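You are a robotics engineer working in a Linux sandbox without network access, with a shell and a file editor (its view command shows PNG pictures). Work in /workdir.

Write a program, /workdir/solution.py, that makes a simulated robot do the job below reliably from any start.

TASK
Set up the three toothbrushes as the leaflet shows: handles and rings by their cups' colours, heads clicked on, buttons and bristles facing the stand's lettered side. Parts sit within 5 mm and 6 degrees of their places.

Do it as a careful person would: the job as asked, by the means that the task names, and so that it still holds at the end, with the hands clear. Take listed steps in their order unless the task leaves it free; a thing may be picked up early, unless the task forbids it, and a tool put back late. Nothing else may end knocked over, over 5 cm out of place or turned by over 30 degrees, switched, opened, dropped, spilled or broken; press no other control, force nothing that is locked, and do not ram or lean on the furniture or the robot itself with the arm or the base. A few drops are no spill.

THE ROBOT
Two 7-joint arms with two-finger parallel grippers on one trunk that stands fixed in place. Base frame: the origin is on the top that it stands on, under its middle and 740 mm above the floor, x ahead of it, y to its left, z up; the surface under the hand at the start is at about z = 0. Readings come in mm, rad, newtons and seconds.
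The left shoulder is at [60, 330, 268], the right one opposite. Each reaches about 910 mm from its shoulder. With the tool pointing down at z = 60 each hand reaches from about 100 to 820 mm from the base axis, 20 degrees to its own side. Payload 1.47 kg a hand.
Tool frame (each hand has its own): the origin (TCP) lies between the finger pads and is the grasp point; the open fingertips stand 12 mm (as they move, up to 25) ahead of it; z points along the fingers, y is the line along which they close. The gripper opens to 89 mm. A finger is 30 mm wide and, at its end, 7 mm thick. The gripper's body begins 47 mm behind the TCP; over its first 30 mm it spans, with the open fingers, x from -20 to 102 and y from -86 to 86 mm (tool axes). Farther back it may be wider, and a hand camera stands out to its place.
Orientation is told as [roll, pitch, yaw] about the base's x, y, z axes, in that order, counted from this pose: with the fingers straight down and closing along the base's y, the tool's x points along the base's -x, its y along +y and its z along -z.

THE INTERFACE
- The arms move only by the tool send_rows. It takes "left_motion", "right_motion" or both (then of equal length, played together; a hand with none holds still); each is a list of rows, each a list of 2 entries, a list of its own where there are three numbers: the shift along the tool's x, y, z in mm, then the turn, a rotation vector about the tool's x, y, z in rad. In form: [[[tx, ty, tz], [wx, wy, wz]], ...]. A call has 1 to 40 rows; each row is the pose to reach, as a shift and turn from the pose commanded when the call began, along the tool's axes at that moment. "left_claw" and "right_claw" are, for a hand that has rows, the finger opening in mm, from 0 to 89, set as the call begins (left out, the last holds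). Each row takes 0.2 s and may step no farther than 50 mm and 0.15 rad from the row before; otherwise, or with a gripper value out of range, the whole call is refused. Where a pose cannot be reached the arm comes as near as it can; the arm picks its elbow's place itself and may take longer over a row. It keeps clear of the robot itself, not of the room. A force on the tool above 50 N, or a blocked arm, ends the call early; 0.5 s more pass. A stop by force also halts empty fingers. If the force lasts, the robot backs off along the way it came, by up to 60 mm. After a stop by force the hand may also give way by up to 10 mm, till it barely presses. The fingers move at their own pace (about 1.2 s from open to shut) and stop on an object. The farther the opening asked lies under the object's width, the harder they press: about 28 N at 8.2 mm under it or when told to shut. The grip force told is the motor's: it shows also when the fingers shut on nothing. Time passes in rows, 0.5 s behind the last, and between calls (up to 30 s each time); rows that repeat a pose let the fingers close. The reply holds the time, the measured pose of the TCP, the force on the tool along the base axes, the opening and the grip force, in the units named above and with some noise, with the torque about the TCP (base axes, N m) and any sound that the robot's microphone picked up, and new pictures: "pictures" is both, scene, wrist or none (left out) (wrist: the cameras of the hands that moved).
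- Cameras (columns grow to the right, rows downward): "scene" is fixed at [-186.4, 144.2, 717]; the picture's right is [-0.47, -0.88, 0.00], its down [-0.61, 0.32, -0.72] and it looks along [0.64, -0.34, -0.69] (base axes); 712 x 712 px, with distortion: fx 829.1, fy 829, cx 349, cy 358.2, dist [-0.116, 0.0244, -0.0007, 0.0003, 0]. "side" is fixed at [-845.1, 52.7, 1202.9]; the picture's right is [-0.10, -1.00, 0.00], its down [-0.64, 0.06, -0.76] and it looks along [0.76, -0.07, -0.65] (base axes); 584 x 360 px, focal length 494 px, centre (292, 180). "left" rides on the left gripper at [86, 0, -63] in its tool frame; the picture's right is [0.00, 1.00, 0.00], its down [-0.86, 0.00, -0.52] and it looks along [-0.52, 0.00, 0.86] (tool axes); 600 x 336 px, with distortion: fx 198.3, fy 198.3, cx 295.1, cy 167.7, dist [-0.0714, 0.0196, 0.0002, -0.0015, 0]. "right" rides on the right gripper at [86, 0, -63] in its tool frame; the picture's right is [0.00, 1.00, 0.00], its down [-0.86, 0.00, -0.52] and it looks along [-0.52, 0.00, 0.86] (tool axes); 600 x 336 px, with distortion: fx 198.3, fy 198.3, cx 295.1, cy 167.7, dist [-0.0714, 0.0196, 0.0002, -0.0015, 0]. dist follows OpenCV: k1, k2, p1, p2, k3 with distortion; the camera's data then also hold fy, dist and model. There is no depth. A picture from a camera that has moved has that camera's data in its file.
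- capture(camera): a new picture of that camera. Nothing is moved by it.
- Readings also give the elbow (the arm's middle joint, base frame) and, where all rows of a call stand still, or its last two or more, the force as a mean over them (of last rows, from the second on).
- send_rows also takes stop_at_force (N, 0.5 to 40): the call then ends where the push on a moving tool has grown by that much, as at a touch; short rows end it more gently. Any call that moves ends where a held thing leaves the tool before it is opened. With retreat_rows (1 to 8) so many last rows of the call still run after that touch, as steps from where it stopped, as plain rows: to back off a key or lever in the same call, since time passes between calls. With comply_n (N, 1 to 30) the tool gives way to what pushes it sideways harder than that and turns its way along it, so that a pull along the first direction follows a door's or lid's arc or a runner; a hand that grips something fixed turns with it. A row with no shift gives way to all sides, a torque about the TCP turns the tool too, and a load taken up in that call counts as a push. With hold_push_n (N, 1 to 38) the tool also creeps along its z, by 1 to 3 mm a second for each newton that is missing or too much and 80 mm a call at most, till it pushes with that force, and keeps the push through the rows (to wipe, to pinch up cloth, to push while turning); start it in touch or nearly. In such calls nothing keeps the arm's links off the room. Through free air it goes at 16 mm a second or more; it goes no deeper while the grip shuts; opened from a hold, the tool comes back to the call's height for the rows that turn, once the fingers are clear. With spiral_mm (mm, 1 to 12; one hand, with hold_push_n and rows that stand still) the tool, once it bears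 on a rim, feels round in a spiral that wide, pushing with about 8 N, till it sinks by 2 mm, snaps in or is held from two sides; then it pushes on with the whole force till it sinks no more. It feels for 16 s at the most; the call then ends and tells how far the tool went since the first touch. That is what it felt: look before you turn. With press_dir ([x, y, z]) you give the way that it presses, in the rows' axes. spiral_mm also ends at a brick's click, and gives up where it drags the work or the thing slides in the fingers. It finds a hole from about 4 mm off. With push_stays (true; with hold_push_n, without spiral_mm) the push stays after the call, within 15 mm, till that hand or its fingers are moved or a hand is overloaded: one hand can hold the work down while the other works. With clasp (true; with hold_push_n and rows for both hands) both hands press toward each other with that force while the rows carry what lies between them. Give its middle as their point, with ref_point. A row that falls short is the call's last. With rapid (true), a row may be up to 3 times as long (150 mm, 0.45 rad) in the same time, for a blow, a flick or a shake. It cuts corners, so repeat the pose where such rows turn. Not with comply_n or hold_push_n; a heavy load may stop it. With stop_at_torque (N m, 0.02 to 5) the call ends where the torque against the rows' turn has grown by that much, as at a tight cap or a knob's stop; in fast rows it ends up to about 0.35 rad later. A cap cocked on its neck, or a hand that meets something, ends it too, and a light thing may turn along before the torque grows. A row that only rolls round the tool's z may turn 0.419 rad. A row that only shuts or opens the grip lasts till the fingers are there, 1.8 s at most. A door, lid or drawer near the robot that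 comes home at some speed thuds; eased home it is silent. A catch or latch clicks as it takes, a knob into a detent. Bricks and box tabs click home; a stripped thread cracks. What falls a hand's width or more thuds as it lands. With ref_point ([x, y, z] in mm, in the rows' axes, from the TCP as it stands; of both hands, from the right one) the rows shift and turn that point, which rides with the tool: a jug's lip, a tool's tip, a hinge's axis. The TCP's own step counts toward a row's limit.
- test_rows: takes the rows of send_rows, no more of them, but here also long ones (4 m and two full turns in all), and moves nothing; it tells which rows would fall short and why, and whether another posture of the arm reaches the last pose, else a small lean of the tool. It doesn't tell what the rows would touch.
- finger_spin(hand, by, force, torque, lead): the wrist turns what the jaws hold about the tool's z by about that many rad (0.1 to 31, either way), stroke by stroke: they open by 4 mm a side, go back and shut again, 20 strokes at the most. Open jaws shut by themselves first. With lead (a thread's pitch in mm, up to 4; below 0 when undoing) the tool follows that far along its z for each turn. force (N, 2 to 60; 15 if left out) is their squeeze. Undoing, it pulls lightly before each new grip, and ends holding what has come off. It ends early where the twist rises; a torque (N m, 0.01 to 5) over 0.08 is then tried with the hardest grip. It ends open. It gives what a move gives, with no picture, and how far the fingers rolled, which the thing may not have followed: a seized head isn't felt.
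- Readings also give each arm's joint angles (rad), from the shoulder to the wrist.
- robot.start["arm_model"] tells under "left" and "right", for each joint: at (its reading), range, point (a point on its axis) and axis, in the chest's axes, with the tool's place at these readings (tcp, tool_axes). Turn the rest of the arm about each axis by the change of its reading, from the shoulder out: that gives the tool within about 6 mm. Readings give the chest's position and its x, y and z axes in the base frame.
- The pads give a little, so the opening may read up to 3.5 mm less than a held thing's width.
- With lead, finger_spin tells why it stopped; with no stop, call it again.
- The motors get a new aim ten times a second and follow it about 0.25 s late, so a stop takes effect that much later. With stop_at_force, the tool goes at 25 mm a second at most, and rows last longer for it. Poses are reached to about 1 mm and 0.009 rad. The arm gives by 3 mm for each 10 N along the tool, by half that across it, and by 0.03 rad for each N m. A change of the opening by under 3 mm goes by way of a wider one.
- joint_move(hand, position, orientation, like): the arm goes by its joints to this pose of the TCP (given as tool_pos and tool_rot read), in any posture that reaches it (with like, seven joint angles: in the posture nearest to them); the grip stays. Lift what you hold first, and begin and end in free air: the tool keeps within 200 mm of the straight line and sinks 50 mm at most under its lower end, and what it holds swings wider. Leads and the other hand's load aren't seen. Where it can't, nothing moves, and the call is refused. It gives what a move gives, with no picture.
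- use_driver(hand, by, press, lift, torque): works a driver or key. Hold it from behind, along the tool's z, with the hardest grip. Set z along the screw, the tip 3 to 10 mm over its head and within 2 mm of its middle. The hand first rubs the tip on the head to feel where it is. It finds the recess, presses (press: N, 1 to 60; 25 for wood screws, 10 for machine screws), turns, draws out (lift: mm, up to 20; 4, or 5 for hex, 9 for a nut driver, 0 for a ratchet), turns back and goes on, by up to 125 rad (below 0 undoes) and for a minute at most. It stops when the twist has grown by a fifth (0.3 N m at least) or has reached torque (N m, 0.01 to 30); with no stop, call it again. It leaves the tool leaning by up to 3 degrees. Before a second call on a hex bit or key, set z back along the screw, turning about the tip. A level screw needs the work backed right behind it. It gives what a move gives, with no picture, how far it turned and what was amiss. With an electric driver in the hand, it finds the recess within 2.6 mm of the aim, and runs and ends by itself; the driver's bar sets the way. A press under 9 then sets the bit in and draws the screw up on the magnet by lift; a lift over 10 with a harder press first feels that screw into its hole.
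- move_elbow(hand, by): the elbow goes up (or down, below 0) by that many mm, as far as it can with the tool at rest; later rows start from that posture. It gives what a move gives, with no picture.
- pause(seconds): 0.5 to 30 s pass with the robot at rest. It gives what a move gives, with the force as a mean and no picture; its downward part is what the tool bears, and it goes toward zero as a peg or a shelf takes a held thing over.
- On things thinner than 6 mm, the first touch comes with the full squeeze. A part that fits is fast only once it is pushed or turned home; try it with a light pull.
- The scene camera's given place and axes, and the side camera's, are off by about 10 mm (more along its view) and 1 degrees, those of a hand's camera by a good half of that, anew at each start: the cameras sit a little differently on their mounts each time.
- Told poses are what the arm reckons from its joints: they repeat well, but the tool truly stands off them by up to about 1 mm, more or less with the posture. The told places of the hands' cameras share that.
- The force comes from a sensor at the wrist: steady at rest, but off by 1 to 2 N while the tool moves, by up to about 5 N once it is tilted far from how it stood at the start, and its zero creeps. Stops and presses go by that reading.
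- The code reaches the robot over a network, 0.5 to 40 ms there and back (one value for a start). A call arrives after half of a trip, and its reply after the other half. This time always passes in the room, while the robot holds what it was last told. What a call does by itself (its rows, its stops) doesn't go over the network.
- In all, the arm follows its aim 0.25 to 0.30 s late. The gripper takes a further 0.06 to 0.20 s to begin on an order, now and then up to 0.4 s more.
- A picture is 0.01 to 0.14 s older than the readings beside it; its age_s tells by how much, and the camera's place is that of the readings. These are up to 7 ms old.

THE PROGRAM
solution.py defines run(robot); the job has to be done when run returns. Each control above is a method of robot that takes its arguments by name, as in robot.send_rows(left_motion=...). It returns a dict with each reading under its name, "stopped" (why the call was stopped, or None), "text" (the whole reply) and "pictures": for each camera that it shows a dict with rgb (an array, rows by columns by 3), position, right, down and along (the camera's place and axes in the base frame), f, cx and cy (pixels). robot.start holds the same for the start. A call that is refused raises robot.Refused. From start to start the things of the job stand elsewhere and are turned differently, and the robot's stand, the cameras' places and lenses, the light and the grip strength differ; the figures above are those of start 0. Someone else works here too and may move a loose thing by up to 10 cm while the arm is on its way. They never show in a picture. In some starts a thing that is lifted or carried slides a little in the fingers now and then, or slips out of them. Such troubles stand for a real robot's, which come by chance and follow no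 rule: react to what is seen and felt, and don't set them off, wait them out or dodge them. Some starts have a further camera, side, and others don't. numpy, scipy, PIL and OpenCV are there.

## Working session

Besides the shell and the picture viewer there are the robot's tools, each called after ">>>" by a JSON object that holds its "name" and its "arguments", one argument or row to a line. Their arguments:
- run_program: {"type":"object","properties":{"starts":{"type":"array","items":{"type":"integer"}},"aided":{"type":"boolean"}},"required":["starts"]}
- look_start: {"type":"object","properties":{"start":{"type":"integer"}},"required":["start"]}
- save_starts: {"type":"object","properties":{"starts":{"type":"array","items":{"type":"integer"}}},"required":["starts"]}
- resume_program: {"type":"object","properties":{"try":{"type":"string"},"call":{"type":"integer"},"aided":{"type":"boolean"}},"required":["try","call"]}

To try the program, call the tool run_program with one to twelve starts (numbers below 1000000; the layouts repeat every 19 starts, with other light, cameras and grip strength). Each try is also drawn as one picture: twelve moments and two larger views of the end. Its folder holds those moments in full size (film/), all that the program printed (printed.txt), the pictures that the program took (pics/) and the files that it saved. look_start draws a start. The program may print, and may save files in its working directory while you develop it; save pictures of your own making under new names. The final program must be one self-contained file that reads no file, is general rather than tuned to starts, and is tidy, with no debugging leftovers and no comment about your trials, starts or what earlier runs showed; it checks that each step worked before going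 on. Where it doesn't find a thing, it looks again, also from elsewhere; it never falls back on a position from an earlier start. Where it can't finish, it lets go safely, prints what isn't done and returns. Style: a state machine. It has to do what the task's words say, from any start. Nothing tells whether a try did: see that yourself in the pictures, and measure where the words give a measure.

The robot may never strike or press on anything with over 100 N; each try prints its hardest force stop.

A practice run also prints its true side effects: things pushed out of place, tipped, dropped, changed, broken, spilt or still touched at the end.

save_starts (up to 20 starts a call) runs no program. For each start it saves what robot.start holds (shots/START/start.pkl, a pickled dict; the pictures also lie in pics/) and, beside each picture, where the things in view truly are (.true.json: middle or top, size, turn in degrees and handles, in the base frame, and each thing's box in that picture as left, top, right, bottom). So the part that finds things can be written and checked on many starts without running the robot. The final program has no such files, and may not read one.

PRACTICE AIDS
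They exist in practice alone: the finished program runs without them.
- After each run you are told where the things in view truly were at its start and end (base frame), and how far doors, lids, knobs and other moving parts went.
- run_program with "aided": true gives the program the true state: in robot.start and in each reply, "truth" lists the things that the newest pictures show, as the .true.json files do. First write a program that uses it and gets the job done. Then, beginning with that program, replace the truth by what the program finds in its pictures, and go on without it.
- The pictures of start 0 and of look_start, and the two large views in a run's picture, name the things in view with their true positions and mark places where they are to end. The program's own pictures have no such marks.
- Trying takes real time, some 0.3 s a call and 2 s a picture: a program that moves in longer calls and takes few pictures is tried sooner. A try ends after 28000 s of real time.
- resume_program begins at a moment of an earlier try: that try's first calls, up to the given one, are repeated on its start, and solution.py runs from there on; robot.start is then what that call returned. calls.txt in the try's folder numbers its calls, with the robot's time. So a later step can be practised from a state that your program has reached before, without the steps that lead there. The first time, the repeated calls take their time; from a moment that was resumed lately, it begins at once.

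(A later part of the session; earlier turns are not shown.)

```bash
cd /workdir; cat dev/p5_things.py dev/p2_view.py
```

```text
# ----------------------------------------------------------------------------
# The things of the job. Each has its front (button, bristles, lettering) toward its own -y.
# ----------------------------------------------------------------------------

FRONT = np.array([0.0, -1.0, 0.0])


def circle(radius, z, count):
    """Points round the z axis, beginning at the front."""
    return around(Pose(), radius, z, np.linspace(-np.pi / 2, 1.5 * np.pi, count, endpoint=False))


def facing(pose, eye):
    """The cosine of the angle about the pose's z between its front and the eye."""
    return unit(pose.local(eye)[:2]) @ FRONT[:2]


def likeness(view, paint, p, R, inside, outside):
    """For each frame: how well the paint fills the inside points and spares the outside ones."""
    inside, outside = (points @ R.transpose(0, 2, 1) + p[:, None] for points in (inside, outside))
    return view.share(paint, inside) - view.share(paint, outside)


def axes_toward(eye, p, axis):
    """Axes with this z whose front is turned to the eye."""
    x = unit(np.cross(p - eye, axis))
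    return np.stack(np.broadcast_arrays(x, np.cross(axis, x), axis), -1)


class Part:
    """A turned part; its pose lies at the middle of its foot, with z along it.

    PROFILE lists (z, radius). INSIDE and OUTSIDE are points in and beside its outline as seen from
    the front. MARK shows MARK_PAINT where the front is. RACKED is its foot's height in its rack,
    SEAT that in the finished toothbrush, and ENTRY how far it slides to get there.
    """

    MARK = None

    def __init__(self, name, colour, paint):
        self.name, self.colour, self.paint = name, colour, paint
        self.height, self.girth = self.PROFILE[-1][0], self.PROFILE[0][1]
        self.pose, self.faced, self.views, self.decoys = None, False, [], []
        self.at_seat = self.clicked = self.done = False
        self.tries = 0

    @property
    def lying(self):
        return self.pose.tilt > rad(40)

    @property
    def measured(self):
        """Whether its pose is known well enough to choose a grasp."""
        return len(self.views) > 1 if self.lying else self.faced or self.MARK is None

    @property
    def hold(self):
        return self.LYING_HOLD if self.lying else self.HOLD

    def forget(self):
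        """It isn't where it seemed to be."""
        self.decoys.append(self.pose((0, 0, self.height / 2)))
        self.pose = None

    def radius(self, z):
        return np.interp(z, *np.transpose(self.PROFILE))

    def hull(self):
        """Points round the part, with room for it to slide down in the fingers."""
        heights = np.linspace(-10, self.height, self.height // 14 + 3)
        return np.concatenate([circle(self.radius(z), z, 8) for z in heights])

    def distance(self, points):
        q = self.pose.local(points)
        z = q[..., 2]
        return np.maximum(norm(q[..., :2]) - np.maximum(self.radius(z), 7), np.maximum(-z, z - self.height))

    def likeness(self, view, p, axis):
        return likeness(view, self.paint, p, axes_toward(view.camera.p, p, axis), self.INSIDE, self.OUTSIDE)

    def guesses(self, view, allowed, foot):
        """The poses that best explain the picture: upright with the foot at this height, or lying (None)."""
        if foot is None:
            spots = view.painted(self.paint, self.girth, 500, allowed)
            axis = np.tile(level(rad(np.arange(0, 360, 7.5))), (len(spots), 1))
            spots = np.repeat(spots, 48, 0)
        else:
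            spots = view.painted(self.paint, foot + self.INSIDE[0, 2], 4000, allowed)
            axis = np.tile(UP, (len(spots), 1))
        R = axes_toward(view.camera.p, spots, axis)
        p = spots - R @ self.INSIDE[0]
        return [Pose(p[k], R[k]) for k in best_apart(self.likeness(view, p, axis), spots, 0.5, 25, 5)]

    def turned_to_mark(self, pose, view):
        """The pose spun so that its front lies on the mark in the picture; None if none shows."""
        angles = rad(np.arange(0, 360, 4))
        poses = [pose.spun(angle) for angle in angles]
        shares = np.nan_to_num(view.share(self.MARK_PAINT, np.array([spun(self.MARK) for spun in poses])))
        shares *= [facing(spun, view.camera.p) > self.MARK_SEEN for spun in poses]
        if shares.max() < 0.5:
            return None
        near = np.abs(wrap(angles - angles[np.argmax(shares)])) < rad(40)
        return pose.spun(bearing((shares ** 4 * near) @ level(angles)))

    def nip(self, lean):
        """A point in the tool frame, and the height on the upright part at which it is to lie."""
        return np.zeros(3), self.HOLD

    def grasp(self, offset, lean):
        """The tool's pose on the part, turned by offset from facing its front (lying: from facing its top)."""
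        if self.lying:
            R = aim(bearing(self.pose.axis) + offset, lean)
            corner = self.pose((0, 0, self.LYING_HOLD)) - 12 * UP
            corner[2] = max(corner[2], 1.5)
            return Pose(corner - R @ (15 * np.sign(lean), 0, fingertip(self.WIDTH)), R)
        R = aim(self.pose.yaw + np.pi / 2 + offset, lean)
        point, height = self.nip(lean)
        return Pose(self.pose((0, 0, height)) - R @ point, R)

    def grasps(self):
        """Offset, lean and cost of each way to hold the part."""
        if self.lying:
            return [(rad(offset), rad(lean), cost) for offset, lean, cost in
                    ((0, -45, 0.0), (0, -35, 0.1), (0, -55, 0.1), (0, -25, 0.3), (0, -65, 0.3), (180, 20, 0.5))]
        return [(rad(offset), rad(lean), cost + abs(lean) / 60)
                for offset, cost in self.OFFSETS for lean in (0, -12, 12, -24, 24, -36, 36)]


class Handle(Part):
    PROFILE = ((0, 13.7), (80, 13.7), (95, 13.5), (110, 13.0), (125, 11.9), (138, 11.0), (138.1, 7.3),
               (146, 7.3), (146.1, 2.2), (166, 2.2))
    INSIDE = lattice((0, -7, 7), (0,), (105, 35, 50, 65, 80, 118, 130))
    OUTSIDE = np.concatenate([lattice((-21, 21), (0,), (70, 90, 110, 130)), lattice((-6, 6), (12,), (160, 170))])
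    MARK, MARK_PAINT, MARK_SEEN = lattice((-3.5, 0, 3.5), (-14,), (91.5, 94, 96.5)), "grey", 0.35
    RACKED, SEAT, ENTRY = 5.0, 8.0, 26.0
    HOLD, LYING_HOLD, OPENING, WIDTH = 130.0, 62.0, 52.0, 25.0
    OFFSETS = [(offset, (offset / 70) ** 2) for offset in (0, -20, 20, -40, 40)] + [(-90, 1.2), (90, 1.2), (180, 1.2)]

    def __init__(self, colour):
        super().__init__(f"{colour} handle", colour, colour)
        self.ringed = False

    def crown(self, pose, eye):
        """The edges of the shoulder round the neck, or of the ring that sits there."""
        if self.ringed:
            return Ring.top(self.paint, pose.shifted(138 * pose.axis), eye)
        far = end_arc(self.paint, pose, 11.0, 138, 1, eye, 10, 1.5)
        far.valid = np.abs(np.linspace(-1.5, 1.5, 10)) > 0.9
        return [far, arc(self.paint, pose, 7.3, 138, bearing(pose.local(eye)), 1.2, 8, hole=True)]

    def front(self, pose, eye):
        """The rim of the button."""
        round_x = circle(1.0, 0, 16)[:, [0, 2, 1]]
        rim, beside = (pose(round_x * radius + (0, -14, 94)) for radius in (6.0, 6.5))
        return [Edge(self.paint, rim, beside, facing(pose, eye) > 0.45)]

    def outline(self, pose, eye, faced):
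        heights = np.arange(6, 136, 4.0)
        sunk = pose.p[2] < 20 and pose.tilt < rad(40)
        edges = flanks(self.paint, pose, self.PROFILE, heights, eye)
        edges.append(end_arc(self.paint, pose, 13.4, 0, -1, eye, 8))
        for edge, hidden in zip(edges, (heights < 55, heights < 55, True)):
            edge.valid = edge.valid & ~np.logical_and(sunk, hidden)
        return edges + self.crown(pose, eye) + (self.front(pose, eye) if faced else [])


class Ring(Part):
    PROFILE = ((0, 11.5), (8, 11.5))
    INSIDE, OUTSIDE = circle(9.5, 6.5, 10), circle(19, 4, 10)
    RACKED, SEAT, ENTRY = 16.0, 146.0, 28.0
    HOLD, LYING_HOLD, OPENING, WIDTH = 26.0, 4.0, 42.0, 22.5
    OFFSETS = [(offset, 0.0) for offset in range(0, 360, 20)]

    def __init__(self, colour):
        super().__init__(f"{colour} ring", colour, colour)

    @staticmethod
    def top(paint, pose, eye):
        near = bearing(pose.local(eye))
        return [end_arc(paint, pose, 11.2, 8, 1, eye, 12, 1.5), arc(paint, pose, 7.5, 8, near, 1.0, 6, hole=True)]

    def outline(self, pose, eye, faced):
        return self.top(self.paint, pose, eye) + [end_arc(self.paint, pose, 11.2, 0, -1, eye, 12, 1.5)]

    def nip(self, lean):
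        return np.array([9 * np.sign(lean), 0, fingertip(self.WIDTH)]), 1.0 + 6 * abs(np.sin(lean))


class Head(Part):
    PROFILE = ((0, 8.1), (19, 8.1), (36, 4.0), (52, 3.4), (54, 11.5), (79, 11.5))
    INSIDE = np.concatenate([lattice((0,), (0,), (14, 4, 24, 34, 44, 54)), lattice((-3.5, 3.5), (0,), (8, 18, 62, 72))])
    OUTSIDE = np.concatenate([lattice((-14, 14), (0,), (8, 24, 38)), lattice((-4, 4), (-12,), (-10,)),
                              lattice((-4, 4), (12,), (92,))])
    MARK, MARK_PAINT, MARK_SEEN = lattice((0,), (-5, -6.5, -8, -9.5), (76.5,)), "blue", -2.0
    RACKED, SEAT, ENTRY = 12.0, 154.0, 20.0
    HOLD, LYING_HOLD, OPENING, WIDTH = 57.0, 44.0, 29.0, 11.0
    OFFSETS = [(0, 0.0), (180, 1.2)]

    def __init__(self, colour):
        super().__init__(f"head for the {colour} handle", colour, "white")

    def front(self, pose, eye):
        """The sides of the blue middle row of tufts."""
        ahead = facing(pose, eye) > 0.9
        return [edge for side in (-1, 1) for edge in (
            line("blue", pose, (1.4 * side, -10.8, 57), (1.4 * side, -10.8, 76), (-side, 0, 0), 10, ahead),
            line("blue", pose, (1.4 * side, -9, 76), (1.4 * side, -4, 76), (-side, 0, 0), 4))]

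    def outline(self, pose, eye, faced):
        edges = flanks("white", pose, self.PROFILE, np.arange(2, 42, 3.0), eye)
        edges.append(end_arc("white", pose, 8.1, 0, -1, eye, 8, 1.1))
        if not faced:
            return edges
        ahead = facing(pose, eye) > 0.9
        plate = [line("white", pose, (5.8 * side, -1, 68), (5.8 * side, -1, 77), (-side, 0, 0), 5, ahead)
                 for side in (-1, 1)]
        ends = [line("blue", pose, (-0.4, -10.8, 56.1), (0.4, -10.8, 56.1), UP, 3, ahead)]
        return edges + plate + ends + self.front(pose, eye)


class Stand:
    """The charging stand; its pose lies on the bench under the middle cup."""

    SPACING = 76.0
    RIM, BESIDE = circle(20, 33, 12), circle(32, 32, 12)

    def __init__(self):
        self.pose = self.order = None

    def cup(self, colour, pose=None):
        return (pose or self.pose) @ Pose((self.SPACING * (self.order.index(colour) - 1), 0, 0))

    def solids(self):
        """The plate and the three cups."""
        return ([block(self.pose, (-115, -46, 0), (115, 34, 9))]
                + [block(self.cup(colour), (-24, -24, 0), (24, 24, 34)) for colour in self.order])

    def outline(self, pose, eye, filled=()):
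        edges = []
        for colour in self.order:
            cup = self.cup(colour, pose)
            seen = cup.local(eye)
            edges.append(end_arc(colour, cup, 24.7, 30.1, -1, eye, 14, 1.5))
            if colour not in filled:
                near, far = (arc(colour, cup, 14.7, 29.8, bearing(seen) + side, 1.25, 10, hole=True)
                             for side in (0, np.pi))
                near.valid = near.valid & (norm(seen[:2]) < 0.8 * (seen[2] - 34))
                edges += [near, far, end_arc(colour, cup, 24.4, 33, 1, eye)]
        return edges

    def search(self, view, allowed):
        """Score, pose and order of colours of the best row of three rims in the picture."""
        def rims(colour, p):
            return likeness(view, colour, p, np.tile(np.eye(3), (len(p), 1, 1)), self.RIM, self.BESIDE)

        best, yaws = (0.0, None, None), rad(np.arange(0, 360, 2))
        for order in [self.order] if self.order else [COLOURS[k:] + COLOURS[:k] for k in range(3)]:
            spots = view.painted(order[1], 33, 2000, allowed) - self.RIM[0]
            middle = rims(order[1], spots)
            for k in best_apart(middle, spots, 0.2, 12, 4):
                reach = self.SPACING * level(yaws)
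                scores = np.nan_to_num([rims(order[0], spots[k] - reach), rims(order[2], spots[k] + reach)])
                scores = cv2.blur((middle[k] + scores.sum(0))[:, None] / 3, (1, 3))[:, 0]
                if scores.max() > best[0]:
                    best = scores.max(), upright(spots[k], yaws[np.argmax(scores)]), order
        return best

    def face_lettering(self, views):
        """Turns the pose's front to the side that bears the lettering."""
        ink = np.zeros(2)
        for view, (k, side) in itertools.product(views, enumerate((-1, 1))):
            band = self.pose(lattice(np.arange(-70, 70), side * np.arange(22, 45), (8,))).reshape(140, -1, 3)
            shade = sample(view.rgb.min(2), view.project(band))
            print_on_white = cv2.morphologyEx(shade, cv2.MORPH_BLACKHAT, np.ones((1, 11)))
            ink[k] += np.mean(print_on_white * (shade + print_on_white > 130))
        if ink[1] > ink[0]:
            self.pose, self.order = self.pose.spun(np.pi), self.order[::-1]


class Leaflet:
    """The leaning leaflet; its pose lies at the middle of its lower edge."""

    HALF, DEPTH, TOP = 210.0, 193.0, np.array([0.0, 153.0, 265.0])

    def __init__(self, pose):
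        self.pose = pose

    def solid(self):
        box = block(self.pose, (-self.HALF, -2, 0), (self.HALF, self.DEPTH, self.TOP[2]))
        face = self.pose.R @ unit(np.cross((1, 0, 0), self.TOP))
        return Block([*box.normals, face], [*box.offsets, face @ self.pose.p + 3])

    def outline(self, pose):
        ends = [np.array([side * self.HALF, 0, 0]) for side in (-1, 1)]
        return ([line("white", pose, *ends, self.TOP / 265, 40)]
                + [line("white", pose, end, end + 0.5 * self.TOP, -end / self.HALF, 12) for end in ends])


# ----------------------------------------------------------------------------
# Pictures and model fitting
# ----------------------------------------------------------------------------

BENCH_RGB = np.array([84.0, 100.0, 118.0])
# Mixes of red, green and blue in which each paint stands out from its surroundings.
CHANNELS = {"pink": (1, -2, 1), "yellow": (0, 1, -1), "teal": (-1, 1, 0), "blue": (-1, 0, 1)}
# Ranges of hue (degrees), saturation and value of each paint.
PAINTS = {"pink": ((305, 0.25, 45), (360, 1, 999)), "yellow": ((39, 0.36, 45), (75, 1, 999)),
          "teal": ((160, 0.38, 45), (194, 1, 999)), "blue": ((196, 0.47, 45), (235, 1, 999)),
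          "wood": ((12, 0.38, 45), (38, 1, 999)), "bench": ((192, 0.17, 45), (235, 0.5, 190)),
          "white": ((0, 0, 105), (360, 0.17, 999)), "grey": ((0, 0, 60), (360, 0.24, 999))}


class View:
    """A picture of a hand camera, with the tool's pose and opening at that moment."""

    def __init__(self, picture, arm):
        self.arm, self.tool, self.gap = arm, arm.pose, arm.gap
        axes = np.column_stack([picture[k] for k in ("right", "down", "along")])
        self.told = Pose(picture["position"], Rotation.from_matrix(axes).as_matrix())
        self.focal = np.array([picture["f"], picture.get("fy", picture["f"])], float)
        self.centre = np.array([picture["cx"], picture["cy"]], float)
        self.dist = np.array(picture.get("dist", np.zeros(5)), float)
        rgb = cv2.GaussianBlur(picture["rgb"].astype(np.float32), (0, 0), 0.6)
        red, green, blue = rgb.transpose(2, 0, 1)
        bench = (blue > 1.15 * red) & (blue > green + 2) & (green > red) & (green > 45)
        if bench.mean() > 0.05:
            arm.balance = BENCH_RGB / np.median(rgb[bench], axis=0)
        self.rgb = rgb * arm.balance.astype(np.float32)
        self.hsv = cv2.cvtColor(self.rgb, cv2.COLOR_RGB2HSV)

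    @property
    def camera(self):
        return self.told @ self.arm.mount

    def project(self, points):
        """Pixels of the points; those behind or far beside the camera fall outside the picture."""
        q = self.camera.local(points)
        x, y = np.moveaxis(np.clip(q[..., :2] / np.maximum(q[..., 2:], 1e-3), -3, 3), -1, 0)
        k1, k2, p1, p2, k3 = self.dist
        r2 = x * x + y * y
        gain = 1 + r2 * (k1 + r2 * (k2 + r2 * k3))
        uv = np.stack([x * gain + 2 * p1 * x * y + p2 * (r2 + 2 * x * x),
                       y * gain + 2 * p2 * x * y + p1 * (r2 + 2 * y * y)], -1)
        return np.where(q[..., 2:] > 1, uv * self.focal + self.centre, -1e3)

    def rays(self, pixels):
        matrix = np.array([[self.focal[0], 0, self.centre[0]], [0, self.focal[1], self.centre[1]], [0, 0, 1]])
        xy = cv2.undistortPoints(pixels[:, None].astype(float), matrix, self.dist)[:, 0] if len(pixels) else pixels
        return unit(np.column_stack([xy, np.ones(len(xy))]) @ self.camera.R.T)

    def channel(self, name):
        if name == "white":
            return 2 * self.rgb.min(2) - self.rgb.max(2)
        return 400 * (self.rgb @ np.array(CHANNELS[name], np.float32)) / (self.rgb.sum(2) + 60)

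    def paint(self, name):
        """1 where the picture has this paint, else 0."""
        return cv2.inRange(self.hsv, *PAINTS[name]).astype(np.float32) / 255

    def open_area(self):
        """1 where the hand's own fingers don't hide the scene."""
        area = np.ones(self.rgb.shape[:2], np.float32)
        for low, high in finger_boxes(self.gap):
            corners = self.project(self.tool(lattice(*zip(low, high))))
            cv2.fillConvexPoly(area, cv2.convexHull(np.round(corners).astype(np.int32)), 0)
        return area if self.arm.calibrated else cv2.erode(area, np.ones((31, 31)))

    def share(self, paint, points):
        """The share of each row of points that shows this paint; nan where many are hidden."""
        pixels = self.project(points)
        shown = sample(self.open_area(), pixels)
        share = np.sum(sample(self.paint(paint), pixels) * shown, -1) / np.maximum(shown.sum(-1), 1e-3)
        return np.where(shown.mean(-1) > 0.7, share, np.nan)

    def painted(self, paint, z, most, allowed):
        """Up to so many allowed places on the level z that show this paint."""
        rays, eye = self.rays(np.argwhere(self.paint(paint) * self.open_area())[:, ::-1]), self.camera.p
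        rays = rays[rays[:, 2] < -0.3]
        places = eye + rays * (z - eye[2]) / rays[:, 2:]
        places = places[allowed(places)]
        return places[::len(places) // most + 1]


def sample(image, pixels):
    """The image's values at the pixels; 0 outside."""
    flat = pixels.reshape(-1, 2).astype(np.float32)
    rows = np.pad(flat, ((0, 256 - len(flat) % 256), (0, 0))).reshape(-1, 256, 2)
    return cv2.remap(image, rows, None, cv2.INTER_LINEAR).ravel()[:len(flat)].reshape(pixels.shape[:-1])


class Edge:
    """A model's edge: points along it, and beside each a point on the side where the channel is high."""

    def __init__(self, channel, points, beside, valid=True):
        self.channel, self.points, self.beside = channel, points, beside
        self.valid = np.broadcast_to(valid, len(points))


def around(pose, radius, z, angles):
    return pose(level(angles) * np.asarray(radius, float)[..., None] + np.asarray(z, float)[..., None] * UP)


def arc(channel, pose, radius, z, middle, half, count, hole=False, rise=0.0):
    """Part of a circle about the pose's z, painted inside (outside for a hole) and toward rise."""
    angles = middle + np.linspace(-half, half, count)
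    return Edge(channel, around(pose, radius, z, angles),
                around(pose, radius + (0.5 if hole else -0.5), z + rise, angles))


def line(channel, pose, a, b, toward, count, valid=True):
    """A straight edge from a to b in the pose's frame, painted toward that side."""
    points = np.linspace(a, b, count)
    return Edge(channel, pose(points), pose(points + 0.5 * np.array(toward)), valid)


def flanks(channel, pose, profile, heights, eye):
    """The two sides of a turned body's outline; profile lists (z, radius)."""
    z, r = np.transpose(profile)
    radius = np.interp(heights, z, r)
    slope = np.interp(heights + 0.5, z, r) - np.interp(heights - 0.5, z, r)
    eye = pose.local(eye)
    cosine = (radius + slope * (eye[2] - heights)) / max(norm(eye[:2]), 1.0)
    offset = np.arccos(np.clip(cosine, -0.99, 0.99))
    return [Edge(channel, around(pose, radius, heights, a), around(pose, radius - 0.5, heights, a),
                 np.abs(cosine) < 0.8) for a in (bearing(eye) + offset, bearing(eye) - offset)]


def end_arc(channel, pose, radius, z, outward, eye, count=12, half=1.25):
    """The arc that closes a turned body's outline at its upper (outward 1) or lower (-1) end."""
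    eye = pose.local(eye)
    face_seen = (eye[2] - z) * outward > 0
    return arc(channel, pose, radius, z, bearing(eye) + np.pi * face_seen, half, count, rise=-0.5 * outward)


def find_edges(view, edges, reach):
    """For each edge point: the picture's edge near it, its normal, and a weight (0 for none, nan if hidden)."""
    steps = np.arange(-reach - 1, reach + 1.01, 0.5)
    middles = steps[2:-2]
    area, channels, found = view.open_area(), {}, []
    for edge in edges:
        if edge.channel not in channels:
            channels[edge.channel] = view.channel(edge.channel)
        pixels = view.project(edge.points)
        normal = unit(np.gradient(pixels, axis=0))[:, ::-1] * (1, -1)
        normal *= np.sign(np.sum(normal * (pixels - view.project(edge.beside)), 1))[:, None]
        values = sample(channels[edge.channel], pixels[:, None] + normal[:, None] * steps[:, None])
        fall = (values[:, :-4] + values[:, 1:-3] - values[:, 3:-1] - values[:, 4:]) / 3
        best = np.argmax(fall * (1 - 0.4 * (middles / reach) ** 2), 1)
        inner = np.clip(best, 1, len(middles) - 2)
        before, peak, after = (fall[np.arange(len(best)), inner + k] for k in (-1, 0, 1))
        shift = middles[inner] + 0.25 * np.clip((after - before) / np.maximum(2 * peak - before - after, 1e-3), -2, 2)
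        weight = np.where((best == inner) & (peak > 4), np.minimum(peak / 15, 1), 0)
        shown = edge.valid & (sample(area, pixels + normal) > 0.9) & (sample(area, pixels) > 0.9)
        found.append((pixels + normal * shift[:, None], normal, np.where(shown, weight, np.nan)))
    return [np.concatenate(column) for column in zip(*found)]


def agreement(view, edges):
    """The share of the unhidden edge points that lie on an edge of the picture."""
    target, _, weight = find_edges(view, edges, 2.5)
    near = norm(target - view.project(np.concatenate([edge.points for edge in edges]))) < 1.6
    shown = np.isfinite(weight)
    return np.sum(near & (np.nan_to_num(weight) > 0)) / max(shown.sum(), 0.25 * len(shown))


def fit(outline, views, spread, reaches=(6, 4, 2.5, 2)):
    """The parameters x, near 0 within spread, that lay outline(x, view) on the views' edges."""
    spread = np.array(spread, float)
    x = np.zeros(len(spread))
    for reach in reaches:
        found = [find_edges(view, outline(x, view), reach) for view in views]
        target, normal, weight = (np.concatenate(column) for column in zip(*found))

        def misses(at):
            pixels = [view.project(np.concatenate([e.points for e in outline(at, view)])) for view in views]
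            return np.sum((np.concatenate(pixels) - target) * normal, 1)

        miss = misses(x)
        slopes = np.column_stack([(misses(x + step) - miss) * 100 for step in np.diag(spread / 100)])
        for scale in (reach / 2, reach / 4, reach / 5):
            trust = np.nan_to_num(weight) / (1 + (miss / scale) ** 2)
            step = np.linalg.solve(slopes.T * trust @ slopes + np.eye(len(x)), -slopes.T * trust @ miss - x / spread)
            x, miss = x + step * spread, miss + slopes @ step
    return x


def best_apart(scores, places, least, apart, most):
    """Indices of the best scores over least whose places lie apart from each other."""
    scores, chosen = np.nan_to_num(scores, nan=-1.0), []
    while len(chosen) < most and len(scores) and scores.max() > least:
        chosen.append(np.argmax(scores))
        scores = np.where(norm(places - places[chosen[-1]]) < apart, -1.0, scores)
    return chosen
```

```bash
cd /workdir; grep -v '^\.\.\.\.' runs/019_start5/printed.txt | cut -c1-150 | sed -n '/#43/,$p'; ls runs/019_start5 runs/019_start5/pics | head -30
```

```text
    #43 head for the pin STANDING a=0.83 d=[0.1 0.8 0. ] err [-0.9  1.6 -0.4] yaw 1.2 tilt 0.2/0
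[416s/598] place head for the pink handle
    #44 head for the pin GRIPPED+ a=0.88 d=[ 0.1  0.3 -0. ] err [-0.9  1.1  0.6] yaw -1.1 tilt 1.1/1
    grip [-0.2 -0.2 -0.1] [ 0.3 -0.8 -1.2] err [-0.9  1.1  0.6] yaw -1.1 tilt 1.1/1
    #44 pink handle IN_CUP+ a=0.44 d=[-0.  -0.1 -0. ] err [-2.1  0.3  0.1] yaw -0.4 tilt 0.4/0
place (head for the pink handle): its place isn't in sight
[423s/610] recover head for the pink handle
[423s/617] place head for the pink handle
    #45 head for the pin GRIPPED+ a=0.90 d=[-0.2 -0.2 -0. ] err [-1.1  0.7  0.8] yaw -0.9 tilt 0.2/1
    grip [0.2 0.2 0.1] [-0.1  0.3  0.2] err [-1.1  0.7  0.8] yaw -0.9 tilt 0.2/1
    push True [ 0.2 -0.2  1.1] F [ 0.  -0.2  1.4] gap 11.2
[446s/638] inspect pink handle
    #46 pink handle IN_CUP a=0.81 d=[-0.1  0.   0. ] err [-1.5 -0.   0. ] yaw 1.4 tilt 0.4/0
    #46 pink handle IN_CUP+ a=0.84 d=[-0. -0.  0.] err [-1.5 -0.   0. ] yaw 0.7 tilt 0.4/0
    seated True right askew [-0.7, -0.7] True
[449s/643] locate head for the pink handle
    #47 head for the pin STANDING a=0.78 d=[-1.4  0.8  0. ] err [-1.4  1.4 -0.5] yaw -1.0 tilt 0.1/0
    #47 head for the pin STANDING+ a=0.91 d=[-0.1  0.1  0. ] err [-1.4  1.6 -0.5] yaw 0.2 tilt 0.3/0
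[454s/648] pick head for the pink handle
    hover right [  0. -24.] roll 1.58 unreachable 0
    #48 head for the pin STANDING a=0.83 d=[0.3 0.1 0. ] err [-1.1  1.8 -0.5] yaw 0.2 tilt 0.4/0
[464s/659] place head for the pink handle
    #49 head for the pin GRIPPED+ a=0.88 d=[ 0.1 -0.9 -0. ] err [-1.1  0.9  0.2] yaw -0.3 tilt 0.7/1
    grip [0.8 0.2 0.4] [-0.3 -0.4 -0.8] err [-1.1  0.9  0.2] yaw -0.3 tilt 0.7/1
    #49 pink handle IN_CUP+ a=0.28 d=[-0.  0.  0.] err [-1.5  0.3  0. ] yaw 0.9 tilt 0.3/0
place (head for the pink handle): its place isn't in sight
[469s/668] recover head for the pink handle
[469s/674] place head for the pink handle
    #50 head for the pin GRIPPED+ a=0.88 d=[-0.5  0.3 -0. ] err [-0.9  1.2 -0.2] yaw 0.1 tilt 0.5/1
    grip [-0.3  0.5 -0.1] [ 0.4  0.1 -0. ] err [-0.9  1.2 -0.2] yaw 0.1 tilt 0.5/1
    push True [ 0.4  0.1 -0.2] F [0.1 0.1 1. ] gap 11.2
[492s/697] inspect pink handle
    #51 pink handle IN_CUP a=0.79 d=[-0.2  0.   0. ] err [-1.6 -0.   0. ] yaw 1.3 tilt 0.4/0
    #51 pink handle IN_CUP+ a=0.84 d=[-0.1 -0.   0. ] err [-1.7 -0.   0. ] yaw -0.9 tilt 0.4/0
    seated True right askew [-2.2, -2.2] True
[495s/702] locate head for the pink handle
    #52 head for the pin STANDING a=0.64 d=[-0.3 -0.1  0. ] err [-1.3  0.5 -0.5] yaw 0.0 tilt 0.1/0
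    #53 head for the pin STANDING a=1.00 d=[-0.5 -0.5  0. ] err [-1.8 -0.  -0.5] yaw 0.0 tilt 0.0/0
    #54 head for the pin STANDING a=1.00 d=[ 0.8  0.  -0. ] err [-1.1  0.  -0.5] yaw 0.0 tilt 0.0/0
    #54 head for the pin STANDING+ a=1.00 d=[-0.  0. -0.] err [-1.1  0.  -0.5] yaw 1.0 tilt 0.0/0
[512s/723] pick head for the pink handle
    hover right [  0. -24.] roll 1.4 unreachable 0
    #55 head for the pin STANDING a=0.83 d=[-0.1  0.8  0. ] err [-1.1  0.8 -0.5] yaw 1.0 tilt 0.1/0
[531s/744] place head for the pink handle
    #56 head for the pin GRIPPED+ a=0.90 d=[-0.1 -0.3  0.1] err [-0.7  0.3 -0.1] yaw -0.4 tilt 0.3/0
    grip [0.2 0.1 0. ] [-0.2 -0.5 -0.9] err [-0.7  0.3 -0.1] yaw -0.4 tilt 0.3/0
    #56 pink handle IN_CUP+ a=0.42 d=[0. 0. 0.] err [-1.7  0.2  0. ] yaw -0.9 tilt 0.3/0
place (head for the pink handle): its place isn't in sight
[536s/754] recover head for the pink handle
[536s/763] place head for the pink handle
    #57 head for the pin GRIPPED+ a=0.86 d=[-0.3 -0.1  0. ] err [-0.6  0.6 -0.4] yaw -0.6 tilt 0.1/0
    grip [0.1 0.3 0. ] [-0.   0.3  0.3] err [-0.6  0.6 -0.4] yaw -0.6 tilt 0.1/0
    push True [ 0.5  0.4 -0. ] F [0.  0.1 1.7] gap 11.2
[558s/788] inspect pink handle
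    #58 pink handle IN_CUP a=0.81 d=[-0.2  0.   0. ] err [-1.6  0.2  0. ] yaw 1.5 tilt 0.5/0
    #58 pink handle IN_CUP+ a=0.84 d=[-0.1 -0.   0. ] err [-1.6  0.2  0. ] yaw -0.2 tilt 0.5/0
    seated True right askew [-1.6, -1.6] True
[562s/794] locate head for the pink handle
    #59 head for the pin STANDING a=0.69 d=[-0.6  0.9  0. ] err [-1.5  1.5 -0.5] yaw -0.0 tilt 0.1/0
    #60 head for the pin STANDING a=1.00 d=[-0.3 -1.1  0. ] err [-1.9  0.4 -0.5] yaw -0.0 tilt 0.1/0
    #61 head for the pin STANDING a=1.00 d=[ 0.9 -0.  -0. ] err [-1.   0.4 -0.5] yaw -0.0 tilt 0.1/0
    #62 head for the pin STANDING a=1.00 d=[-0.9  0.3  0. ] err [-1.9  0.7 -0.5] yaw -0.0 tilt 0.1/0
    #62 head for the pin STANDING+ a=1.00 d=[-0.  0.  0.] err [-2.   0.8 -0.4] yaw -0.3 tilt 0.3/0
[586s/823] pick head for the pink handle
    hover right [  0. -24.] roll 1.31 unreachable 0
    #63 head for the pin STANDING a=0.79 d=[0.4 0.6 0. ] err [-1.7  1.3 -0.4] yaw -0.3 tilt 0.4/0
    #63 head for the pin STANDING+ a=0.94 d=[0.1 0.  0. ] err [-1.4  1.4 -0.4] yaw 1.3 tilt 0.2/0
[603s/841] place head for the pink handle
      ! 606.1 heard: thud
place (head for the pink handle): it slipped out of the fingers
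[606s/846] recover head for the pink handle
[613s/852] inspect head for the pink handle
    #64 pink handle IN_CUP+ a=0.85 d=[-0.1 -0.   0. ] err [-1.8  0.3  0. ] yaw 0.1 tilt 0.5/0
    #64 head for the pin ON_SHAFT a=0.28 d=[-0.5  0.3  0.7] err [-74.9 -19.    0.2] yaw 0.3 tilt 0.0/0
    seated False right askew [-1.2] True
[616s/857] search head for the pink handle
    #67 head for the pin STANDING a=1.00 d=[11.7 -6.9  0. ] err [-0.1  0.7 -0.5] yaw -35.0 tilt 0.1/0
[629s/874] locate head for the pink handle
    #68 head for the pin STANDING a=1.00 d=[-1.6  0.3  0. ] err [-1.6  1.  -0.5] yaw -35.0 tilt 0.2/0
    #68 head for the pin STANDING+ a=1.00 d=[-0. -0.  0.] err [-0.9  0.6 -0.5] yaw -1.8 tilt 0.2/0
[644s/889] pick head for the pink handle
pick (head for the pink handle): no hand can get at it
[644s/889] finish head for the pink handle
Not done: head for the pink handle, head for the teal handle.
pictures 69 troubles 5 done 7
runs/019_start5:
calls.txt
elb.pkl
film
film.png
log.pkl
pics
printed.txt
solution.py

runs/019_start5/pics:
000_left.json
000_left.png
000_right.json
000_right.png
000_scene.json
000_scene.png
000_side.json
000_side.png
003_left.json
003_left.png
007_left.json
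007_left.png
010_left.json
010_left.png
014_right.json
014_right.png
018_right.json
018_right.png
021_right.json
```

```bash
cd /workdir; cat dev/p3_body.py dev/p4_arm.py
```

```text
# ----------------------------------------------------------------------------
# The robot's own shape, and things to keep clear of
# ----------------------------------------------------------------------------

UPPER_ARM, FOREARM, FOREARM_BEND = 297.7, 351.2, rad(12.75)
WRIST_OFFSET, WRIST_TO_TCP, LINK_RADIUS = 76.0, 247.0, 75.0
# Gripper body, camera with its bracket, and wrist, as corners of boxes in the tool frame.
HAND_BOXES = [((-22, -50, -77), (22, 50, -47)), ((-40, -60, -150), (40, 60, -70)),
              ((40, -10, -135), (80, 10, -80)), ((70, -22, -100), (104, 22, -50)),
              ((-46, -46, -285), (46, 46, -150))]


def fingertip(gap):
    """How far the fingertips stand ahead of the TCP; they swing on links of 55 mm."""
    return np.sqrt(55 ** 2 - (gap / 2 - 9) ** 2) - 29.9


def finger_boxes(gap):
    """Pads, finger backs, knuckles and links of both fingers, in the tool frame."""
    tip, half = fingertip(gap), gap / 2
    boxes = [((-15, half, tip - 40), (15, half + 7, tip)),
             ((-15, half + 4, tip - 50), (15, half + 16, tip - 16)),
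             ((-18, half + 4, tip - 66), (18, half + 32, tip - 44)),
             ((-12, half + 4, -85), (12, half + 41, tip - 66))]
    return boxes + [((low[0], -high[1], low[2]), (high[0], -low[1], high[2])) for low, high in boxes]


def box_points(low, high, spacing):
    return lattice(*[np.linspace(a, b, int((b - a) / spacing) + 2) for a, b in zip(low, high)])


def hand_points(gap):
    return np.concatenate([box_points(*box, 16) for box in finger_boxes(gap)]
                          + [box_points(*box, 28) for box in HAND_BOXES])


def posture(shoulder, p, R):
    """The elbow, wrist, wrist bend and last joint's angle that the arm takes for tool poses."""
    axis = R[..., 2]
    hub = p - WRIST_TO_TCP * axis
    side = outward = level(bearing(hub - shoulder))
    for _ in range(5):
        wrist = hub - WRIST_OFFSET * side
        span = norm(wrist - shoulder)[..., None]
        along = (wrist - shoulder) / span
        across = unit(np.cross(UP, along))
        run = (UPPER_ARM ** 2 - FOREARM ** 2 + span ** 2) / (2 * span)
        elbow = shoulder + run * along + np.sqrt(np.maximum(UPPER_ARM ** 2 - run ** 2, 0)) * np.cross(along, across)
        forearm = unit(wrist - elbow)
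        forearm = forearm * np.cos(FOREARM_BEND) + np.cross(across, forearm) * np.sin(FOREARM_BEND)
        side = forearm - axis * np.sum(forearm * axis, -1, keepdims=True)
        bend = norm(side) * np.sign(np.sum(side * outward, -1))
        side = unit(side) * np.sign(bend)[..., None]
    roll = -np.arctan2(np.sum(side * R[..., 1], -1), np.sum(side * R[..., 0], -1))
    # Near the last joint's stop the elbow swings out to spare it.
    swivel = np.sign(roll) * np.interp(np.abs(roll), (2.3, 2.8, np.pi), (0, 85, 190))
    return elbow + across * swivel[..., None], wrist, bend, roll


class Block:
    """A convex solid, given by the outward normals of its faces and their distances from the origin."""

    def __init__(self, normals, offsets):
        self.normals, self.offsets = np.array(normals, float), np.array(offsets, float)

    def distance(self, points):
        return np.max(points @ self.normals.T - self.offsets, -1)


def block(pose, low, high):
    normals = np.concatenate([pose.R.T, -pose.R.T])
    return Block(normals, np.concatenate([high, np.negative(low)]) + normals @ pose.p)


class Rod:
    def __init__(self, a, b, radius):
        self.a, self.along, self.radius = np.array(a, float), np.subtract(b, a), radius

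    def distance(self, points):
        share = np.clip((points - self.a) @ self.along / max(self.along @ self.along, 1e-9), 0, 1)
        return norm(points - self.a - share[..., None] * self.along) - self.radius


# ----------------------------------------------------------------------------
# Moving an arm
# ----------------------------------------------------------------------------

CEILING = 345.0       # the TCP stays under this height
ROOM = 12.0           # clearance kept on the way
CARRIED = 75.0        # a carried part stays so high over the bench
ROW_TURN, CALL_ROWS = 0.135, 32


class Trouble(Exception):
    """A step didn't go as planned."""


class Bump(Trouble):
    """The arm ran into something."""


def heading_of(pose):
    return bearing(pose.R[:, 1]) - np.pi / 2


def rotation_vector(R):
    return Rotation.from_matrix(R).as_rotvec()


def stretch(a, b, step, spin=None, bulge=0.0):
    """Poses from a (left out) to b, turning by spin about the vertical and bowed sideways by bulge."""
    headings = heading_of(a), heading_of(b)
    spin = wrap(headings[1] - headings[0]) if spin is None else spin
    leans = [rotation_vector(aim(h).T @ pose.R) for h, pose in zip(headings, (a, b))]
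    side = bulge * unit(np.cross(UP, b.p - a.p))
    count = max(np.hypot(norm(b.p - a.p), np.pi * bulge) / step, (abs(spin) + norm(leans[1] - leans[0])) / ROW_TURN)
    return [Pose(a.p + s * (b.p - a.p) + np.sin(np.pi * s) * side,
                 aim(headings[0] + s * spin) @ turn(*leans[0] + s * (leans[1] - leans[0])))
            for s in np.linspace(0, 1, int(count) + 2)[1:]]


def apart(a, b):
    """The distance between two poses, and the angle between them."""
    return norm(a.p - b.p), norm(rotation_vector(a.R.T @ b.R))


def stacked(poses):
    return np.array([pose.p for pose in poses]), np.array([pose.R for pose in poses])


class Arm:
    """One arm with its hand and hand camera."""

    def __init__(self, robot, name):
        self.robot, self.name = robot, name
        model = robot.start["arm_model"][name]
        self.shoulder = np.add(robot.start["chest position"], model["point"][0])
        self.roll_sign = np.sign(np.dot(model["axis"][6], model["tool_axes"][2]))
        self.mount, self.calibrated, self.balance = Pose(), False, np.ones(3)
        self.load = self.grip = None
        self.bumps = []
        self.read(robot.start)
        self.command = self.pose

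    def read(self, reply):
        def value(key):
            return np.array(reply[f"{self.name}_{key}"], float)

        self.pose = Pose(value("tool_pos"), Rotation.from_euler("xyz", value("tool_rot")).as_matrix() @ TOOL_DOWN)
        self.gap, self.force = float(value("finger_gap")), value("ft_force")
        self.roll = value("joint angles")[6] * self.roll_sign

    @property
    def holding(self):
        return self.load is not None and self.gap > 3

    def wait(self, seconds):
        self.read(self.robot.pause(seconds=seconds))

    def rows(self, poses):
        rows, last = [], np.zeros(3)
        for pose in poses:
            short = rotation_vector(self.command.R.T @ pose.R)
            last = min((short, short - 2 * np.pi * unit(short)), key=lambda vector: norm(vector - last))
            rows.append([self.command.local(pose.p).tolist(), last.tolist()])
        return {f"{self.name}_motion": rows}

    def send(self, poses, gap=None, pressing=False, **options):
        """One call; raises Trouble where it ends early, but for a touch that was asked for."""
        if gap is not None:
            options[f"{self.name}_claw"] = float(gap)
        try:
            reply = self.robot.send_rows(**self.rows(poses), **options)
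        except self.robot.Refused as refusal:
            raise Trouble(f"move refused: {refusal}") from refusal
        self.read(reply)
        stopped, goal = reply["stopped"], poses[-1]
        miss = np.concatenate([goal.local(self.pose.p), rotation_vector(goal.R.T @ self.pose.R)])
        short = not pressing and (norm(miss[:3]) > 6 or norm(miss[3:]) > 0.06)
        self.command = self.pose if stopped or short else goal.nudged(miss * (0.0 if pressing else 0.25))
        if stopped and "as was asked" not in stopped:
            raise (Bump if "blocked" in stopped or "limit" in stopped else Trouble)(stopped)
        if self.load and not self.holding:
            raise Trouble("it slipped out of the fingers")
        if short and not stopped:
            raise Trouble(f"the {self.name} hand fell short of its aim")
        return reply

    def follow(self, poses, gap=None):
        """Moves along the poses; where it bumps, it notes the place and backs off the way it came."""
        way = [self.command] + poses
        try:
            for first in range(0, len(poses), CALL_ROWS):
                self.send(poses[first:first + CALL_ROWS], gap)
        except Bump:
            here = np.argmin([np.dot(apart(pose, self.pose), (1, 300)) for pose in way])
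            self.bumps.append(way[min(here + 1, len(poses))].p)
            for pose in way[max(here - 3, 0):here][::-1]:
                self.send(stretch(self.command, pose, 15.0))
            raise

    def glide(self, goal, step=25.0, gap=None):
        self.follow(stretch(self.command, goal, step) + [goal], gap)

    def touch(self, goal, force):
        """Goes slowly toward goal; true if the force grew by so much before it got there."""
        step = max(5.0, norm(goal.p - self.command.p) / CALL_ROWS)
        return bool(self.send(stretch(self.command, goal, step), stop_at_force=force)["stopped"])

    def press(self, goal, force):
        return self.send(stretch(self.command, goal, 1.5), pressing=True, stop_at_force=force)

    def set_gap(self, gap):
        self.send([self.command] * (3 + int(abs(gap - self.gap) / 14)), gap, pressing=True)

    def take(self, part):
        """Notes that the fingers have closed on the part, which centres it between them."""
        self.load, self.grip = part, self.pose.inverse() @ part.pose
        part.pose, part.views, part.decoys = None, [], []
        self.grip.p[1] -= self.grip((0, 0, self.grip.local((0, 0, 15))[2]))[1]

    def release(self, pose):
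        part, self.load = self.load, None
        part.pose = pose
        self.glide(Pose((*self.command.p[:2], self.pose.p[2]), self.command.R))
        self.set_gap(part.OPENING)

    def look(self):
        return View(self.send([self.command], pictures="wrist")["pictures"][self.name], self)

    def reaches(self, poses):
        """Whether the robot says that it can follow these poses."""
        every = max(3, -(-len(poses) // 40))
        return "every row is in reach" in self.robot.test_rows(**self.rows(poses[::-every][::-1]))["text"]

    def easy_pose(self, p, roll):
        """The tool pointing down at p, with the last joint at this angle."""
        return Pose(p, aim(bearing(p - self.shoulder) + np.pi - roll))

    def strain(self, poses):
        """For each pose: 0 where the arm is at ease, 1 or more where it hardly gets there."""
        _, wrist, bend, roll = posture(self.shoulder, *stacked(poses))
        span = wrist - self.shoulder
        return np.max([(250 - norm(span)) / 65, (norm(span) - 560) / 75, (170 - norm(span[:, :2])) / 70,
                       (0.4 - bend) / 0.4, (np.abs(roll) - 2.3) / 0.95, np.zeros_like(roll)], 0)

    def solids(self, pose):
        """The room that this arm takes up with its tool at pose."""
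        elbow, wrist, _, _ = posture(self.shoulder, pose.p, pose.R)
        return [self.column(), Rod(self.shoulder, elbow, 75), Rod(elbow, wrist, 65),
                Rod(pose((0, 0, -250)), pose((0, 0, -50)), 75), Rod(pose((0, 0, -80)), pose((80, 0, -80)), 40)]

    def column(self):
        return Rod(self.shoulder * FLAT, self.shoulder, 65)

    def clearance(self, poses, solids, gap, carried=None):
        """For each pose: how far the hand, the carried points and the links stay from the solids."""
        p, R = stacked(poses)
        own = hand_points(gap) if carried is None else np.concatenate([hand_points(gap), carried])
        points = own @ R.transpose(0, 2, 1) + p[:, None]
        elbow, wrist, _, _ = posture(self.shoulder, p, R)
        links = elbow[:, None] + np.linspace(0, 1, 6)[:, None] * (wrist - elbow)[:, None]
        return np.min([self.column().distance(points).min(1)]
                      + [np.minimum(solid.distance(points).min(1), solid.distance(links).min(1) - LINK_RADIUS)
                         for solid in solids], 0)

    def spins(self, goal):
        """The turns about the vertical that lead to goal without passing the last joint's stop."""
        short = wrap(heading_of(goal) - heading_of(self.command))
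        rolls = posture(self.shoulder, *stacked([self.command] + stretch(self.command, goal, 60.0)))[3]
        end = self.roll + np.sum(wrap(np.diff(rolls))) + wrap(rolls[0] - self.roll)
        around_spin = short + 2 * np.pi * np.sign(end)
        return [short] if abs(end) < np.pi else [short, around_spin] if abs(end) < np.pi + 0.06 else [around_spin]

    def route(self, goal, solids, gap, then=()):
        """The lowest clear way up and across to above goal, from where goal and the poses in then are in reach."""
        start = self.command
        carried = self.grip(self.load.hull()) if self.load else None
        gap = max(gap, self.gap)
        ends = self.clearance([start, goal], solids, gap, carried)
        strain = max(1.0, self.strain([start, goal]).max() + 0.05)
        lowest, step, tests = max(start.p[2], goal.p[2]), 30.0 if self.load else 45.0, 0
        if self.load and norm((goal.p - start.p) * FLAT) > 40:
            lowest = max(lowest, *(pose.p[2] - pose(carried)[:, 2].min() + CARRIED for pose in (start, goal)))
        heights = np.append(np.arange(lowest, CEILING - 15, 35), max(CEILING, lowest))
        bulges = (0, 70, -70, 150, -150) if norm((goal.p - start.p)[:2]) > 60 else (0,)
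        ways = sorted(itertools.product(heights, bulges), key=lambda way: way[0] + 0.6 * abs(way[1]))
        for spin, (height, bulge) in itertools.product(self.spins(goal), ways):
            over = [Pose((*pose.p[:2], height), pose.R) for pose in (start, goal)]
            across = stretch(start, over[0], step) + stretch(*over, step, spin, bulge)
            poses = across + stretch(over[1], goal, step)
            p = stacked(poses)[0]
            room = np.minimum(ROOM, np.minimum(ends[0] + norm(p - start.p) / 10, ends[1] + norm(p - goal.p) / 10) - 2)
            if self.strain(poses).max() > strain or np.any(self.clearance(poses, solids, gap, carried) < room):
                continue
            if any(norm(p[1:] - bump).min(initial=np.inf) < 30 for bump in self.bumps):
                continue
            if self.reaches(poses + list(then)):
                return across
            tests += 1
            if tests >= 3:
                break
        return None
```

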